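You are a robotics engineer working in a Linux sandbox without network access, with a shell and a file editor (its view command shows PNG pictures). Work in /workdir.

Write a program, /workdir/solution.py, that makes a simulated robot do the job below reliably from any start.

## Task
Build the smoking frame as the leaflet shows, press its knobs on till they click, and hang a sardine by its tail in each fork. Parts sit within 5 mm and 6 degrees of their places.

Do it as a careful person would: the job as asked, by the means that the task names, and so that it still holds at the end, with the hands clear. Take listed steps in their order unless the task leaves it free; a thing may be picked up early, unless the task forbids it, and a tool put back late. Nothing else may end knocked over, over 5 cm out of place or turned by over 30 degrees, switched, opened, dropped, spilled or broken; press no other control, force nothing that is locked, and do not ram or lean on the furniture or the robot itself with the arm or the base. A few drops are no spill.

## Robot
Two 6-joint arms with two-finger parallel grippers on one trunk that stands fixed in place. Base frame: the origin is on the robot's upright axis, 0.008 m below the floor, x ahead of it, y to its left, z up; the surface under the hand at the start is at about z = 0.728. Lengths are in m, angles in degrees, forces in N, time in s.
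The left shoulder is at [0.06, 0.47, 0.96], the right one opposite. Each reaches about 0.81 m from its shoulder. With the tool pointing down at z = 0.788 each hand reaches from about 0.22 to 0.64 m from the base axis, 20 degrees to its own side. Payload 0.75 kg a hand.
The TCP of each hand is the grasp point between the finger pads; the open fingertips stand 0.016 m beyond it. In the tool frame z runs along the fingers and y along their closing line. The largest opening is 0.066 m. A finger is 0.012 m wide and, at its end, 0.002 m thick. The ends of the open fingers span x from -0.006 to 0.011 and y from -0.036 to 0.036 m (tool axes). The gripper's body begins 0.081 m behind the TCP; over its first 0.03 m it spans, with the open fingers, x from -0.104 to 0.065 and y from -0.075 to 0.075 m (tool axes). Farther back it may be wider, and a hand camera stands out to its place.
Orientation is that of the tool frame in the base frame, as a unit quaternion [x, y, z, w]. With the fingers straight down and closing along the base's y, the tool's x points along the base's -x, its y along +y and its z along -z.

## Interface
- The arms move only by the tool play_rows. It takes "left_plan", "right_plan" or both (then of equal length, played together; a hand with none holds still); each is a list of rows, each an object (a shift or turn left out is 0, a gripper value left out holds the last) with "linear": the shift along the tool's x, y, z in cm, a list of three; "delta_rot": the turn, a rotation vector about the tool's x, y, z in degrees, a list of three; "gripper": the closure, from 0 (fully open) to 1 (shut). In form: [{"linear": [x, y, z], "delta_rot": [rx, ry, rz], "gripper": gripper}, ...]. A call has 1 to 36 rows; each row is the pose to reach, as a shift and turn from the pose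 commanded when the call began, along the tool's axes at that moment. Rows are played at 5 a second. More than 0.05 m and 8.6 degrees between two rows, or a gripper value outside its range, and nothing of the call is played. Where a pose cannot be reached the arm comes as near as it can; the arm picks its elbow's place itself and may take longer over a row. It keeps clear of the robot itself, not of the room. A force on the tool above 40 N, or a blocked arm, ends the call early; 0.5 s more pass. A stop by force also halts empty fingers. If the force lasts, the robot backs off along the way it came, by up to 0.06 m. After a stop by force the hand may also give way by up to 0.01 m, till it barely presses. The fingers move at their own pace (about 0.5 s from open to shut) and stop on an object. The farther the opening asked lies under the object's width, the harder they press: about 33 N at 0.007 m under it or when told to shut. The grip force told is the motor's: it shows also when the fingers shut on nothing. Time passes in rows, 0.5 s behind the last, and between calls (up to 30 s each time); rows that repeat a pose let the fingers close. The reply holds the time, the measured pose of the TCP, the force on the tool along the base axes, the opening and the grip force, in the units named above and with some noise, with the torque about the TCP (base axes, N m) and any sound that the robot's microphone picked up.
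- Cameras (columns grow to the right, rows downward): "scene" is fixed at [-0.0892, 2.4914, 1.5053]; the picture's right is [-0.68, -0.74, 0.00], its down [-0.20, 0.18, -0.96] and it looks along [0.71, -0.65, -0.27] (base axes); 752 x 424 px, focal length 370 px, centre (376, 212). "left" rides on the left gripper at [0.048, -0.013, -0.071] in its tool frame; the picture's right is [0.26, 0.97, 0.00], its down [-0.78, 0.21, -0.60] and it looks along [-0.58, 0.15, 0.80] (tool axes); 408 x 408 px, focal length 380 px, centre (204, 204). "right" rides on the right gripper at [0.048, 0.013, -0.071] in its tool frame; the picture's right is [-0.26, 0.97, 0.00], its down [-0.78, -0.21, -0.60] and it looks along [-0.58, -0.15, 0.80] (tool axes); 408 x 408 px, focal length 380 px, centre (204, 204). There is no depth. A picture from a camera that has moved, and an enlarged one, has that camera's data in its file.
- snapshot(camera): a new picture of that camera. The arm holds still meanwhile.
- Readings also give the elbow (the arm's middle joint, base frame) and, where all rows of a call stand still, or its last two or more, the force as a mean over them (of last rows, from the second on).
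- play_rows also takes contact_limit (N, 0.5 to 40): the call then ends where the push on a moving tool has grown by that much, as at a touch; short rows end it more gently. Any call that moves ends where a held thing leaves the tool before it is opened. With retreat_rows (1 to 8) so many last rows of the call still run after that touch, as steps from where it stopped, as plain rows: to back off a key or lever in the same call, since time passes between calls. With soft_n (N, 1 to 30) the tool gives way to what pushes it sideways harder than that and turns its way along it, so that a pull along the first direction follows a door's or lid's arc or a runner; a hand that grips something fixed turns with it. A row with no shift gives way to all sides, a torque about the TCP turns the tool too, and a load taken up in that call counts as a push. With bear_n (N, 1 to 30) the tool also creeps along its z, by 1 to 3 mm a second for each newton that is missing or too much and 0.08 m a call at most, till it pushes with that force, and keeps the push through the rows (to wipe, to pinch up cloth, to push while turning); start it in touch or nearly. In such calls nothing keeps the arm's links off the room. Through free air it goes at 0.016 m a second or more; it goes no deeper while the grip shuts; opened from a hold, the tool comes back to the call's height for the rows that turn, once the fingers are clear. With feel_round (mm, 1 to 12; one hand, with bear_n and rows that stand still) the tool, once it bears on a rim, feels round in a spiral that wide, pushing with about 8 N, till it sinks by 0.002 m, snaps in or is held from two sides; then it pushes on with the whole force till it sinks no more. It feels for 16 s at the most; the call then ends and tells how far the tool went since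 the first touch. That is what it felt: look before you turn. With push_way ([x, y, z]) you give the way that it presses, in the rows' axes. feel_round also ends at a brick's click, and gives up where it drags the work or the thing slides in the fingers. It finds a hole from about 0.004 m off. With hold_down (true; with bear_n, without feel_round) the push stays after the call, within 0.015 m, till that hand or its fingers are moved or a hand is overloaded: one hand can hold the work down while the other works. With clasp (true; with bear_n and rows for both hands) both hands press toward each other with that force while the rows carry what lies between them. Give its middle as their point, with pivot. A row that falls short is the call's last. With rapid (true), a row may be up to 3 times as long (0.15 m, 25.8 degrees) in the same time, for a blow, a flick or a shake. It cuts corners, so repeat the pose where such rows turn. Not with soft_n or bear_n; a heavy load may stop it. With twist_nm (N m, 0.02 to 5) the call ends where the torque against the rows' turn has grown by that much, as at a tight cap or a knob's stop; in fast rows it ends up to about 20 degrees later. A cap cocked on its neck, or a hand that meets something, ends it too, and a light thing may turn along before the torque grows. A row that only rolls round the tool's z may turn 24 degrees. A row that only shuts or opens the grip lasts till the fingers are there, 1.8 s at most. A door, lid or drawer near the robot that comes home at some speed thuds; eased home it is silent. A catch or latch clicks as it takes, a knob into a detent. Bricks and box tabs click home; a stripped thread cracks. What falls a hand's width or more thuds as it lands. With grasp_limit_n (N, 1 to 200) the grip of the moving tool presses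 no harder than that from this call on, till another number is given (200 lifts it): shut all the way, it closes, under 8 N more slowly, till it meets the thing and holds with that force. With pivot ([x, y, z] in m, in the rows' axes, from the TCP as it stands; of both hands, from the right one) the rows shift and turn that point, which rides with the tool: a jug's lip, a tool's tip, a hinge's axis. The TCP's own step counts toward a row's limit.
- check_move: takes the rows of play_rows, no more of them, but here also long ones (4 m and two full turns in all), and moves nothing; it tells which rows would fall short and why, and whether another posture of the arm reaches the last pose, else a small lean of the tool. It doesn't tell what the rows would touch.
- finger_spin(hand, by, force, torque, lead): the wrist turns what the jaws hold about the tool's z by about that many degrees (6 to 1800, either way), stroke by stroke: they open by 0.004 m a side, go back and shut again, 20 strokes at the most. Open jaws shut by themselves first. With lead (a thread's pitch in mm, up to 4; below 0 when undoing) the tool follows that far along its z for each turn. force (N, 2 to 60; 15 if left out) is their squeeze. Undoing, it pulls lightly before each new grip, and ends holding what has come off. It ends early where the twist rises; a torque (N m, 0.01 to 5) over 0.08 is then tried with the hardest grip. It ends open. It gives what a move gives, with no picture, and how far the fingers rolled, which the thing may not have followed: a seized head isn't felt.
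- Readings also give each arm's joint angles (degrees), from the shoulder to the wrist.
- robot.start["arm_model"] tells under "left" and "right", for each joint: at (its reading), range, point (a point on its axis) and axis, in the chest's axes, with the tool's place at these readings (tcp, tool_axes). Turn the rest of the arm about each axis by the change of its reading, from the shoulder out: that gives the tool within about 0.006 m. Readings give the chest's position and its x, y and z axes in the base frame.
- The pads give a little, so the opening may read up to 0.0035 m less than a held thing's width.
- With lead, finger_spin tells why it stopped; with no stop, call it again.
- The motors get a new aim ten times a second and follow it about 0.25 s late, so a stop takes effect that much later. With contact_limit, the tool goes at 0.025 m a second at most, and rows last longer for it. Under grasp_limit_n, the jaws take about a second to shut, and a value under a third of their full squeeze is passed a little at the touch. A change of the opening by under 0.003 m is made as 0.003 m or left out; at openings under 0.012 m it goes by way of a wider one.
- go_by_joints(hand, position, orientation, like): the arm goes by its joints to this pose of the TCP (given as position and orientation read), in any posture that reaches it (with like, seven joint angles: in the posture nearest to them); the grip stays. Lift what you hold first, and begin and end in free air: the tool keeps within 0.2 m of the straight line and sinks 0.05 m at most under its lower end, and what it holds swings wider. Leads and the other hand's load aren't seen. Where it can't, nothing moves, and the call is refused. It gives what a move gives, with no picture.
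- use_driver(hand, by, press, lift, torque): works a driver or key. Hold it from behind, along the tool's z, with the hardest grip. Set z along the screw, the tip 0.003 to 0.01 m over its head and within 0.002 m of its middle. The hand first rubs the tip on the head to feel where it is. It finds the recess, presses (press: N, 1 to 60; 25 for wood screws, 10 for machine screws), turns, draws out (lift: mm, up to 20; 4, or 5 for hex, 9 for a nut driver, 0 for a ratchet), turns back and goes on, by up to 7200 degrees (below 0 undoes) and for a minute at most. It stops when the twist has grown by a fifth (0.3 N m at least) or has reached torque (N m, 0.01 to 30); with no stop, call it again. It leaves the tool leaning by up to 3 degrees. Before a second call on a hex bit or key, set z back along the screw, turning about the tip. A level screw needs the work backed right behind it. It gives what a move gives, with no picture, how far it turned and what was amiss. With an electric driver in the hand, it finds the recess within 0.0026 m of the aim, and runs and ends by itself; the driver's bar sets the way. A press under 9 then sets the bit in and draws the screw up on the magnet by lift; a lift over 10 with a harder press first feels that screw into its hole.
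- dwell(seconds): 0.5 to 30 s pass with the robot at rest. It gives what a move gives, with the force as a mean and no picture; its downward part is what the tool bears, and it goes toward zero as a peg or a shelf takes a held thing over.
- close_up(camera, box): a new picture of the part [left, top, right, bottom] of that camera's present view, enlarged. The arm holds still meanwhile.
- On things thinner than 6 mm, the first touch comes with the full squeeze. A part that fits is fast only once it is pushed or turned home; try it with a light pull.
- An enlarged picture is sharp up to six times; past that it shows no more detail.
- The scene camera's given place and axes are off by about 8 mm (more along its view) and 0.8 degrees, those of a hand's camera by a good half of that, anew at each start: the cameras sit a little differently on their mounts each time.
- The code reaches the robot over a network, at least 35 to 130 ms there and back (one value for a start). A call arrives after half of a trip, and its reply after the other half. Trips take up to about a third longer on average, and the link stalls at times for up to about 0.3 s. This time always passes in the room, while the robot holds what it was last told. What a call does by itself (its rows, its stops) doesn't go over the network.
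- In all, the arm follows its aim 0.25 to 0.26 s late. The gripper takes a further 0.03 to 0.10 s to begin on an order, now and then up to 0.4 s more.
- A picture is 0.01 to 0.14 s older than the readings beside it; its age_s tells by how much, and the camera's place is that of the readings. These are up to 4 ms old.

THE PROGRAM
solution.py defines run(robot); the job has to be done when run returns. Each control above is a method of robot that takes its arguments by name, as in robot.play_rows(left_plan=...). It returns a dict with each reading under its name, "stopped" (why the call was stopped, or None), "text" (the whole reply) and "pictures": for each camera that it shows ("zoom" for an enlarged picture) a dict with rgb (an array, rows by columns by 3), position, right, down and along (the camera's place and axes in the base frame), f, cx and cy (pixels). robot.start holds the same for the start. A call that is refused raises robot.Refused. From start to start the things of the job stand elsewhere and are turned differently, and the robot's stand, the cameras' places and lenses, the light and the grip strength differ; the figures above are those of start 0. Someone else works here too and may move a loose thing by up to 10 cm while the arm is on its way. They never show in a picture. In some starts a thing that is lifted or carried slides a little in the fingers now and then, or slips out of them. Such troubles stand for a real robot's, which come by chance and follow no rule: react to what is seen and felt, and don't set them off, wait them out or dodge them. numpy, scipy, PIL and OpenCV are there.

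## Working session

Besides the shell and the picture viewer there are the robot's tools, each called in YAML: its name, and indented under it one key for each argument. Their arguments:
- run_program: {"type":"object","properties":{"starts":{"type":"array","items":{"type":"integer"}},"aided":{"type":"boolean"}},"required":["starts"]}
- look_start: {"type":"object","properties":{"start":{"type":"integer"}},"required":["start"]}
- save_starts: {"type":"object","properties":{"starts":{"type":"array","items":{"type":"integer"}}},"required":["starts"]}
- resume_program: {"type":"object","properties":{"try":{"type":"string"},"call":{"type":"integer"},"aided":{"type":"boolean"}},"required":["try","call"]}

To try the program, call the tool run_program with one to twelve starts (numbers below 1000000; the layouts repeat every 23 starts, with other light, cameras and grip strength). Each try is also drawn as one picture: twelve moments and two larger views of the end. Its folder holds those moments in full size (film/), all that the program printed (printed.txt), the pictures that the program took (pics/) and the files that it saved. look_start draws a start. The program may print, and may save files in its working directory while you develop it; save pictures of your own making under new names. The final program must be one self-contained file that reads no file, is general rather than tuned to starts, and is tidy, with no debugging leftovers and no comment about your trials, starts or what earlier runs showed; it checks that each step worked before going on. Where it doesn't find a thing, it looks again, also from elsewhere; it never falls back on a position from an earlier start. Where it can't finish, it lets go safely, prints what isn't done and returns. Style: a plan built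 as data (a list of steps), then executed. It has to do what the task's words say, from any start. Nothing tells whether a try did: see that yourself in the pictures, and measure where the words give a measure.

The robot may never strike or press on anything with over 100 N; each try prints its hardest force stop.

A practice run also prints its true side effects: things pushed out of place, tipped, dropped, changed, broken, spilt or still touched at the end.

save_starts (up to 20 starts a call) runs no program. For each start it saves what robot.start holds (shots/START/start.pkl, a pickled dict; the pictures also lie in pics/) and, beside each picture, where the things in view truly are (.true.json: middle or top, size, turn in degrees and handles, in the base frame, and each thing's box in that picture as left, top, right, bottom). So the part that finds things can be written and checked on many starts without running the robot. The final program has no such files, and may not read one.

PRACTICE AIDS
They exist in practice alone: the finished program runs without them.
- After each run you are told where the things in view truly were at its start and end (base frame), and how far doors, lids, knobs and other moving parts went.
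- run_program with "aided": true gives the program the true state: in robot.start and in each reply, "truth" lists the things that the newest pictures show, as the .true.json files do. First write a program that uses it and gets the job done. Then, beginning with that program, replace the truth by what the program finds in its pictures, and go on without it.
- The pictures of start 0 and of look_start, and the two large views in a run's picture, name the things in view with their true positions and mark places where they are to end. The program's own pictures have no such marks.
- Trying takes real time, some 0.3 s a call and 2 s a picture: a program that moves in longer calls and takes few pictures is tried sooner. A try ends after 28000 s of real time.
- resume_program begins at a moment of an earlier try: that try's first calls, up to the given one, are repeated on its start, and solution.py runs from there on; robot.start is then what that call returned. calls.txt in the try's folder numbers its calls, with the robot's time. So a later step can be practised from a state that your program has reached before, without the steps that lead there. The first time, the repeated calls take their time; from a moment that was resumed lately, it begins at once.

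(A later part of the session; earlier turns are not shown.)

```bash
cd /workdir && ls && wc -l src/*.py && cat src/a_geom.py src/b_vision.py
```

```text
__pycache__
build.sh
dev.py
exp
mont.py
my
off.py
pics
runs
shots
solution.py
src
start0
t1.py
t10.py
t11.py
t12.py
t2.py
t3.py
t4.py
t5.py
t6.py
t7.py
t8.py
t9.py
tab.py
  176 src/a_geom.py
  351 src/b_vision.py
  217 src/c_parts.py
  263 src/d_arm.py
  112 src/e_room.py
  246 src/f_survey.py
 1365 total
import collections
import copy
import functools
import itertools
import math

import cv2
import numpy as np
from scipy import ndimage, optimize
from scipy.spatial import ConvexHull
from scipy.spatial.distance import cdist
from scipy.spatial.transform import Rotation

# ---------------------------------------------------------------------------
# Geometry: poses are 4 x 4 matrices, lengths are metres, angles are radians
# ---------------------------------------------------------------------------

MM = 0.001
DEG = math.pi / 180
EX, EY, EZ = np.eye(3)


def vec(*values):
    return np.array(values, float)


def norm(v):
    return np.linalg.norm(v, axis=-1)


def unit(v):
    v = np.asarray(v, float)
    return v / np.maximum(np.linalg.norm(v, axis=-1, keepdims=True), 1e-12)


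def wrap(angle, period=2 * math.pi):
    return (angle + period / 2) % period - period / 2


def rot(vector):
    return cv2.Rodrigues(np.asarray(vector, float))[0]


def rotvec(matrix):
    return Rotation.from_matrix(matrix[:3, :3]).as_rotvec()


def pose(position=(0, 0, 0), rotation=None):
    T = np.eye(4)
    T[:3, 3] = position
    if rotation is not None:
        T[:3, :3] = rotation
    return T


def flat_pose(x, y, z, yaw):
    return pose((x, y, z), rot(EZ * yaw))


def yaw_of(T):
    return math.atan2(T[1, 0], T[0, 0])


def inv(T):
    return pose(-T[:3, :3].T @ T[:3, 3], T[:3, :3].T)


def apply(T, points):
    return np.asarray(points, float) @ T[:3, :3].T + T[:3, 3]


def shifted(T, shift):
    return pose(T[:3, 3] + shift, T[:3, :3])


def turned(T, turn, about):
    R = rot(turn)
    return pose(about + R @ (T[:3, 3] - about), R @ T[:3, :3])


def axes_zy(z, y):
    """The rotation with this z axis whose y axis is nearest to the given one."""
    z = unit(z)
    x = unit(np.cross(y, z))
    return np.column_stack([x, np.cross(z, x), z])


def gap(A, B):
    """Distance and angle between two poses."""
    return norm(A[:3, 3] - B[:3, 3]), norm(rotvec(A[:3, :3].T @ B[:3, :3]))


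def between(A, B, t):
    turn = rotvec(A[:3, :3].T @ B[:3, :3])
    return pose(A[:3, 3] + t * (B[:3, 3] - A[:3, 3]), A[:3, :3] @ rot(t * turn))


def twist(x):
    return pose(x[:3], rot(x[3:6]))


def slopes(function, x, sigma):
    """The change of a function for one sigma of each unknown."""
    base = function(x)
    return np.column_stack([(function(x + d) - base) / 1e-3 for d in np.diag(sigma) * 1e-3])


class Kinematics:
    """A six-joint arm with a spherical wrist, measured from the robot's arm model."""

    JOINTS = [0, 1, 3, 4, 5, 6]

    def __init__(self, model, chest):
        points = np.array(model["point"]) + chest
        self.shoulder, self.stand = points[1], np.eye(3)
        self.sign = math.copysign(1, model["axis"][0][2])
        self.limits = np.array(model["range"])[self.JOINTS] * DEG
        at = np.array(model["at"])[self.JOINTS] * DEG
        upper = rot(-EZ * self.sign * at[0]) @ (points[3] - points[1])
        self.crank = math.atan2(upper[0], upper[2]) - at[1]
        self.upper, self.fore, self.aside = norm(upper), norm(points[5] - points[3]), 0.0
        self.hand = norm(np.array(model["tcp"]) + chest - points[5])

    def altered(self, shift, lean, links):
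        """This arm with its shoulder shifted and leant, and its links changed."""
        arm = copy.copy(self)
        arm.shoulder, arm.stand = self.shoulder + shift, rot((*lean, 0))
        arm.upper, arm.fore, arm.aside = links + (self.upper, self.fore, self.aside)
        return arm

    def chain(self, q):
        """The tool's pose, and a point on and the direction of each joint's axis."""
        s = self.sign
        waist = self.stand @ rot(EZ * s * q[0])
        lean = q[1] + self.crank
        elbow = self.shoulder + waist @ (math.sin(lean) * self.upper, self.aside, math.cos(lean) * self.upper)
        fore = waist @ rot(EY * (q[1] + q[2])) @ rot(EZ * s * q[3])
        wrist = elbow + fore[:, 2] * self.fore
        tool = fore @ rot(EY * q[4]) @ rot(EZ * s * q[5])
        points = np.array([self.shoulder, self.shoulder, elbow, wrist, wrist, wrist])
        axes = np.array([s * waist[:, 2], waist[:, 1], waist[:, 1], s * fore[:, 2], fore[:, 1], s * tool[:, 2]])
        return pose(wrist + tool[:, 2] * self.hand, tool), points, axes

    def forward(self, q):
        return self.chain(q)[0]

    def jacobian(self, q):
        T, points, axes = self.chain(q)
        return np.hstack([np.cross(axes, T[:3, 3] - points), axes]).T

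    def solutions(self, T, margin=4 * DEG):
        """The postures that reach the pose with this margin to every joint's end."""
        w = (T[:3, 3] - T[:3, 2] * self.hand - self.shoulder) @ self.stand
        out = math.sqrt(max(w[0] ** 2 + w[1] ** 2 - self.aside ** 2, 0))
        bend = (out ** 2 + w[2] ** 2 - self.upper ** 2 - self.fore ** 2) / (2 * self.upper * self.fore)
        if abs(bend) > math.cos(10 * DEG + 2 * margin):
            return []
        bend = math.acos(bend)
        waist = math.atan2(w[1], w[0]) - math.atan2(self.aside, out)
        lean = math.atan2(out, w[2]) - math.atan2(self.fore * math.sin(bend), self.upper + self.fore * math.cos(bend))
        R = (self.stand @ rot(EZ * waist) @ rot(EY * (lean + bend))).T @ T[:3, :3]
        found = []
        for flip in (1, -1):
            q = vec(self.sign * waist, lean - self.crank, bend + self.crank,
                    self.sign * math.atan2(flip * R[1, 2], flip * R[0, 2]),
                    flip * math.acos(min(1.0, max(-1.0, R[2, 2]))),
                    self.sign * math.atan2(flip * R[2, 1], -flip * R[2, 0]))
            if self.slack(q) >= margin:
                found.append(q)
        return found

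    def nearest(self, T, like, margin=4 * DEG):
        return min(self.solutions(T, margin), key=lambda q: np.abs(q - like).sum(), default=None)

    def slack(self, q):
        return min((q - self.limits[:, 0]).min(), (self.limits[:, 1] - q).min())


# ---------------------------------------------------------------------------
# Vision: shapes are fitted to the edges in pictures
# ---------------------------------------------------------------------------

class Shape:
    """A rigid thing as sharp edges, round bodies and convex solids; built in millimetres."""

    def __init__(self):
        self.edges = np.zeros((0, 6))
        self.rounds = np.zeros((0, 13))
        self.solids = []

    def path(self, corners, closed=False):
        corners = np.array(corners, float)
        for a, b in zip(corners, np.roll(corners, -1, 0) if closed else corners[1:]):
            n = max(1, round(norm(b - a)))
            step = np.tile((b - a) / n, (n, 1))
            middles = a + step * (np.arange(n)[:, None] + 0.5)
            self.edges = np.vstack([self.edges, np.hstack([middles, step]) * MM])

    def solid(self, corners):
        corners = np.array(corners, float).reshape(-1, 3) * MM
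        hull = ConvexHull(corners)
        self.solids.append((corners[hull.vertices], np.unique(hull.equations.round(6), axis=0)))

    def box(self, low, high):
        self.solid(list(itertools.product(*zip(low, high))))

    @staticmethod
    def circle(centre, radius, axis=EZ, count=48):
        R = axes_zy(axis, EY if abs(unit(axis)[1]) < 0.9 else EX)
        t = np.arange(count)[:, None] * 2 * math.pi / count
        return np.asarray(centre, float) + radius * (np.cos(t) * R[:, 0] + np.sin(t) * R[:, 1])

    def ring(self, centre, radius, axis=EZ):
        self.path(self.circle(centre, radius, axis), closed=True)

    def cone(self, a, b, radius_a, radius_b, flat=1.0, solid=True):
        """A round body from a to b; flat squeezes it along z."""
        a, b = vec(*a), vec(*b)
        R = axes_zy(b - a, EY if abs(unit(b - a)[1]) < 0.9 else EX)
        u, v = R[:, 0] * flat, R[:, 1]
        n = max(1, round(norm(b - a)))
        t = (np.arange(n)[:, None] + 0.5) / n
        r = radius_a + t * (radius_b - radius_a)
        rows = np.hstack([a + t * (b - a), r * u, r * v, np.tile((b - a) / n, (n, 1))]) * MM
        self.rounds = np.vstack([self.rounds, np.hstack([rows, (radius_b - radius_a) / n / r])])
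        if solid:
            t = np.arange(10)[:, None] * math.pi / 5
            rim = np.cos(t) * u + np.sin(t) * v
            self.solid([a + radius_a * rim, b + radius_b * rim])

    def turned(self, profile, rings, at=(0, 0)):
        """A body turned about z from its radii and heights; rings names the corners that show as edges."""
        for (radius_a, a), (radius_b, b) in zip(profile, profile[1:]):
            if a != b:
                self.cone((*at, a), (*at, b), radius_a, radius_b)
        for k in rings:
            self.ring((*at, profile[k][1]), profile[k][0])

    def outline(self, eye):
        """Points and steps along all edges and silhouettes, as seen from the eye."""
        c, u, v, step, growth = np.split(self.rounds, [3, 6, 9, 12], axis=1)
        a, b, w = (((eye - c) * d).sum(1) / (d * d).sum(1) for d in (u, v, step))
        cosine = (1 + growth[:, 0] * w) / np.maximum(np.hypot(a, b), 1e-9)
        parts = [self.edges]
        for side in (1, -1):
            t = (np.arctan2(b, a) + side * np.arccos(np.clip(cosine, -1, 1)))[:, None]
            out = np.cos(t) * u + np.sin(t) * v
            parts.append(np.hstack([c + out, step + growth * out])[np.abs(cosine) < 0.97])
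        rows = np.vstack(parts)
        return rows[:, :3], rows[:, 3:]

    def hides(self, eye, points, margin=-0.2 * MM):
        """Which of the points the solids, grown by the margin, hide from the eye."""
        hidden, rays = np.zeros(len(points), bool), unit(points - eye)
        for corners, planes in self.solids:
            toward = unit(corners.mean(0) - eye)
            if (rays @ toward).max() < (unit(corners - eye) @ toward).min() - 0.002:
                continue
            start = planes[:, :3] @ eye + planes[:, 3] - margin
            rate = (points - eye) @ planes[:, :3].T + 1e-12
            t = -start / rate
            enter = np.where(rate < 0, t, 0).max(1)
            leave = np.where(rate > 0, t, 1).min(1)
            hidden |= np.maximum(enter, 0) < np.minimum(leave, 1)
        return hidden


def edge_filter(angle):
    """The slope across an edge whose normal has this angle, smoothed along the edge."""
    v, u = np.mgrid[-5:6, -5:6]
    across, along = u * math.cos(angle) + v * math.sin(angle), v * math.cos(angle) - u * math.sin(angle)
    kernel = across * np.exp(-0.5 * ((across / 0.7) ** 2 + (along / 2.0) ** 2))
    return (kernel / (kernel * across).sum()).astype(np.float32)


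EDGE_FILTERS = [edge_filter(k * math.pi / 12) for k in range(12)]


class Picture:
    """A picture with its lens, its camera's estimated pose and what stands in the way in it."""

    def __init__(self, data, camera):
        self.rgb = np.asarray(data["rgb"])
        self.f = data["f"]
        self.centre = vec(data["cx"], data["cy"]) - 0.5
        self.size = vec(*self.rgb.shape[1::-1])
        self.camera = camera
        self.screens, self.opening = [], None
        self.smooth = cv2.GaussianBlur(self.rgb.astype(np.float32), (0, 0), 0.7)

    def pixels(self, points):
        """Where points given in the camera's frame show."""
        return points[..., :2] / np.maximum(points[..., 2:], 1e-4) * self.f + self.centre

    def project(self, points):
        return self.pixels(apply(inv(self.camera), points))

    def rays(self, pixels):
        flat = (np.asarray(pixels, float) - self.centre) / self.f
        return np.concatenate([flat, np.ones_like(flat[..., :1])], -1) @ self.camera[:3, :3].T

    def on_plane(self, pixels, z):
        rays = self.rays(pixels)
        return self.camera[:3, 3] + rays * (z - self.camera[2, 3]) / rays[..., 2:]

    def inside(self, pixels, border=3):
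        return np.all((pixels >= border) & (pixels <= self.size - 1 - border), axis=-1)

    def sample(self, pixels, image=None):
        image = self.smooth if image is None else image
        grid = pixels.astype(np.float32).reshape(len(pixels), -1, 2)
        values = cv2.remap(image, grid, None, cv2.INTER_LINEAR, borderMode=cv2.BORDER_REPLICATE)
        return values.reshape(pixels.shape[:-1] + image.shape[2:])

    def open_view(self):
        """1 where neither the fingers nor anything else known stands before the camera."""
        mask = np.ones(self.rgb.shape[:2], np.float32)
        for shape, T, _ in self.screens:
            for corners, _ in shape.solids:
                seen = apply(T, corners)
                if seen[:, 2].max() > 0.01:
                    pixels = self.pixels(np.maximum(seen, (-9, -9, 0.005)))
                    cv2.fillConvexPoly(mask, cv2.convexHull(pixels.round().astype(np.int32)), 0)
        return cv2.erode(mask, np.ones((11, 11)))

    def shows(self, points):
        """Which points, given in the camera's frame, lie in the open part of the view."""
        if self.opening is None:
            self.opening = self.open_view()
        pixels = self.pixels(points)
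        return self.inside(pixels) & (points[..., 2] > 0.03) & (self.sample(pixels, self.opening) > 0.99)

    def swing(self, point, shift):
        """The turn about the camera that moves a point in its frame by so many pixels."""
        return rot(np.cross(unit(point), unit(point / point[2] + np.r_[shift, 0] / self.f)))

    def faint(self):
        """The slope of the faintest edge that stands out of this picture's grain."""
        slope = norm(cv2.filter2D(self.smooth, -1, EDGE_FILTERS[0]))
        return max(2.0, 4.0 * np.median(slope[self.smooth.max(2) > np.percentile(self.smooth.max(2), 50) - 1]))

    def ridges(self):
        """For twelve directions of a normal, how clearly an edge runs through each pixel (0 to 255)."""
        slope = [norm(cv2.filter2D(self.smooth, -1, kernel)) for kernel in EDGE_FILTERS]
        ridges = []
        for k, here in enumerate(slope):
            u, v = math.cos(k * math.pi / 12), math.sin(k * math.pi / 12)
            beside = [cv2.warpAffine(here, np.array([[1, 0, s * u], [0, 1, s * v]]), here.shape[::-1]) for s in (1, -1)]
            clear = np.maximum(here - 1.5 * slope[k - 6], 0) * (here >= np.maximum(*beside))
            ridges.append(255 * clear ** 2 / (clear ** 2 + self.faint ** 2))
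        return np.array(ridges, np.uint8)

    def edge_maps(self, blur):
        """The ridges, spread over so many pixels (0 to 1)."""
        disc = cv2.getStructuringElement(cv2.MORPH_ELLIPSE, (2 * blur + 1,) * 2)
        return np.array([cv2.GaussianBlur(cv2.dilate(r, disc), (0, 0), 0.6 * blur) for r in self.ridges], np.float32) / 255


class Sighting:
    """A shape in a picture; place(x) is its pose in the camera's frame for the unknowns x."""

    def __init__(self, picture, shape, place, others=()):
        self.picture, self.shape, self.place = picture, shape, place
        self.screens = picture.screens + [(other, inv(picture.camera) @ T, 0.6 * MM) for other, T in others]

    def pick(self, x, spacing=3.0):
        """Choose evenly spaced visible points of the outline."""
        picture, T = self.picture, self.place(x)
        points, steps = self.shape.outline(inv(T)[:3, 3])
        seen = apply(T, points)
        at = picture.pixels(seen)
        along = picture.pixels(apply(T, points + steps)) - at
        length = norm(along) * (picture.inside(at) & (seen[:, 2] > 0.02))
        spacing = max(spacing, length.sum() / 900)
        keep = np.flatnonzero(np.diff(np.floor(np.cumsum(length) / spacing), prepend=0) > 0)
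        for shape, S, margin in [(self.shape, T, -0.2 * MM)] + self.screens:
            if len(keep):
                keep = keep[~shape.hides(inv(S)[:3, 3], apply(inv(S), seen[keep]), margin)]
        self.points, self.at, self.along = points[keep], at[keep], unit(along[keep])
        self.normal = self.along[:, ::-1] * (1, -1)

    def measure(self, x, reach):
        """Find the edges that cross the outline's normals within reach pixels."""
        self.pick(x)
        if not len(self.points):
            self.offsets = self.strength = np.zeros((0, 1))
            return
        s = np.arange(-reach - 1, reach + 1.1, 0.5)
        grid = (self.at[:, None, None] + s[None, :, None, None] * self.normal[:, None, None]
                + vec(-2.6, -1.3, 0, 1.3, 2.6)[None, None, :, None] * self.along[:, None, None])
        colours = self.picture.sample(grid)
        profile = colours.mean(2)
        slope = norm(profile[:, 2:] - profile[:, :-2])
        sideways = norm(colours[:, 2:-2, 3:].mean(2) - colours[:, 2:-2, :2].mean(2)) / 4
        before, here, after = slope[:, :-2], slope[:, 1:-1], slope[:, 2:]
        clear = np.maximum(here - sideways, 0) * ((here >= before) & (here > after))
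        strength = clear ** 2 / (clear ** 2 + (1.3 * self.picture.faint) ** 2)
        offsets = s[2:-2] + 0.25 * np.clip((after - before) / (2 * here - before - after + 1e-6), -1, 1)
        best = np.argsort(-strength, axis=1)[:, :6]
        self.offsets = np.take_along_axis(offsets, best, 1)
        self.strength = np.take_along_axis(strength, best, 1)

    def directions(self):
        """Which of the twelve edge maps belongs to each point."""
        return np.round(np.arctan2(self.normal[:, 1], self.normal[:, 0]) * 12 / math.pi).astype(int) % 12

    def travel(self, x):
        """How far each point has moved along its normal since it was picked."""
        return ((self.picture.pixels(apply(self.place(x), self.points)) - self.at) * self.normal).sum(1)

    def support(self, x, width=1.0):
        """For each point, how well an edge of the picture agrees with it (0 to 1)."""
        miss = self.offsets - self.travel(x)[:, None]
        return (self.strength * np.exp(-0.5 * (miss / width) ** 2)).max(1)


def slide(sightings, x, reach, blur=2):
    """The shift in pixels that best lays the outlines of one picture on its edges, and its score."""
    maps = sightings[0].picture.edge_maps(blur)
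    height, width = maps.shape[1:]
    total, count = np.zeros((2 * reach + 1,) * 2, np.float32), 0
    for s in sightings:
        s.pick(x, 2.0 + blur)
        bins = s.directions()
        for (u, v), k in zip(np.round(s.at).astype(int) - reach, bins):
            patch = maps[k, max(v, 0):min(v + len(total), height), max(u, 0):min(u + len(total), width)]
            total[max(-v, 0):max(-v, 0) + patch.shape[0], max(-u, 0):max(-u, 0) + patch.shape[1]] += patch
        count += len(bins)
    v, u = np.unravel_index(total.argmax(), total.shape)
    return vec(u - reach, v - reach), total.max() / max(count, 1)


def refine(sightings, x, sigma, widths=(4, 2.5, 1.5, 1.0, 0.7)):
    """Pull the outlines onto the nearest edges; the unknowns are expected within sigma of zero."""
    x, sigma = np.array(x, float), np.asarray(sigma, float)
    for width in widths:
        for s in sightings:
            s.measure(x, int(2.5 * width + 2))
        rates = [slopes(s.travel, x, sigma) for s in sightings]
        for _ in range(4):
            H, g = np.eye(len(x)), -x / sigma
            for s, J in zip(sightings, rates):
                miss = s.offsets - s.travel(x)[:, None]
                odds = s.strength * np.exp(-0.5 * (miss / width) ** 2)
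                share = odds / (odds.sum(1, keepdims=True) + 0.15) * 0.3 / width ** 2
                H += J.T @ (J * share.sum(1)[:, None])
                g += J.T @ (share * miss).sum(1)
            x = x + np.linalg.solve(H, g) * sigma
    return x, H / np.outer(sigma, sigma)


class Fit:
    """Where pictures show a shape that is expected within sigma (mm, degrees, in a frame) of a guess.

    The unknowns are a twist in that frame and a slight turn of the camera at each of its stands.
    """

    WOBBLE = 0.08 * DEG

    def __init__(self, shape, pictures, guess, frame, sigma, others=(), wobble=WOBBLE):
        self.frame, self.local, self.wobble = frame, inv(frame) @ guess, wobble
        self.sigma = np.maximum(sigma, 0.01) * np.repeat((MM, DEG), 3)
        first = [next(k for k, other in enumerate(pictures) if max(gap(other.camera, p.camera)) < 0.003) for p in pictures]
        self.stands = dict(zip(pictures, np.unique(first, return_inverse=True)[1]))
        self.sightings = [Sighting(p, shape, functools.partial(self.place, p, inv(p.camera)), others) for p in pictures]
        self.x = np.zeros(6 + 2 * len(set(first)))
        self.search()
        self.x, _ = refine(self.sightings, self.x, np.r_[self.sigma, np.full(len(self.x) - 6, wobble)], (2.0, 1.3, 0.9))
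        self.pose = frame @ twist(self.x) @ self.local
        agreed = [s.support(self.x, 1.5) for s in self.sightings]
        self.scores = [a.sum() / (len(a) + 10) for a in agreed]
        self.score = sum(a.sum() for a in agreed) / (sum(map(len, agreed)) + 15)

    def turn(self, picture, x):
        k = 6 + 2 * self.stands[picture]
        return pose(rotation=rot((x[k], x[k + 1], 0)))

    def place(self, picture, to_camera, x):
        return self.turn(picture, x) @ to_camera @ self.frame @ twist(x) @ self.local

    def steady_cameras(self):
        """Turn the pictures' cameras as found, so that other things are measured against this one."""
        for picture in self.stands:
            picture.camera = picture.camera @ inv(self.turn(picture, self.x))

    def search(self, count=2500):
        """Sample twists from coarse to fine for the one that lays the outlines best on the edges."""
        rng, sigma = np.random.default_rng(0), self.sigma
        views, stiffness = [], np.zeros((6, 6))
        for s in self.sightings:
            s.pick(self.x)
            use = np.arange(0, len(s.points), 1 + len(s.points) // 160)
            if len(use) > 3:
                points = apply(self.local, s.points[use])
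                views.append((s.picture, inv(s.picture.camera) @ self.frame, points, s.directions()[use]))
                J = slopes(lambda x: apply(twist(x), points).ravel(), np.zeros(6), sigma)
                stiffness += J.T @ J / len(points) / len(self.sightings)

        def agreement(picture, edges, seen, directions):
            u, v = np.moveaxis(np.clip(picture.pixels(seen) + 0.5, 0, picture.size - 1).astype(int), -1, 0)
            return edges[directions, v, u].sum(1)

        samples = rng.normal(size=(2 * count, 6)) * rng.uniform(0.2, 1.8, (2 * count, 1))
        coarsest = np.clip(0.22 * math.sqrt(np.linalg.eigvalsh(stiffness)[-1]), 0.8 * MM, 4 * MM)
        for blur in np.geomspace(coarsest, 0.5 * MM, 3):
            maps = [p.edge_maps(max(1, round(blur * p.f / apply(T, points)[:, 2].mean()))) for p, T, points, _ in views]
            stray = np.linalg.cholesky(np.linalg.inv(stiffness / blur ** 2 + 4 * np.eye(6)))
            for _ in range(3):
                turns = Rotation.from_rotvec(samples[:, 3:] * sigma[3:]).as_matrix()
                scores = -0.5 * (samples ** 2).sum(1)
                for (p, T, points, directions), edges in zip(views, maps):
                    seen = points @ (T[:3, :3] @ turns).transpose(0, 2, 1) + apply(T, samples[:, :3] * sigma[:3])[:, None]
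                    scores += agreement(p, edges, seen, directions)
                elite = samples[np.argsort(-scores)[:count // 25]]
                steps = rng.normal(size=(count, 6)) * np.where(rng.random((count, 6)) < 0.12, 4, 0.6)
                samples = np.vstack([elite, np.repeat(elite, 25, 0) + steps @ stray.T])
        self.x[:6] = samples[0] * sigma
        wobbles = np.array(list(itertools.product(np.linspace(-3, 3, 25), repeat=2)))
        turns = Rotation.from_rotvec(np.pad(wobbles, ((0, 0), (0, 1))) * self.wobble).as_matrix()
        for stand in set(self.stands.values()):
            scores = -1.5 * (wobbles ** 2).sum(1)
            for (p, T, points, directions), edges in zip(views, maps):
                if self.stands[p] == stand:
                    scores += agreement(p, edges, apply(T @ twist(self.x), points) @ turns.transpose(0, 2, 1), directions)
            self.x[6 + 2 * stand:8 + 2 * stand] = wobbles[scores.argmax()] * self.wobble
```

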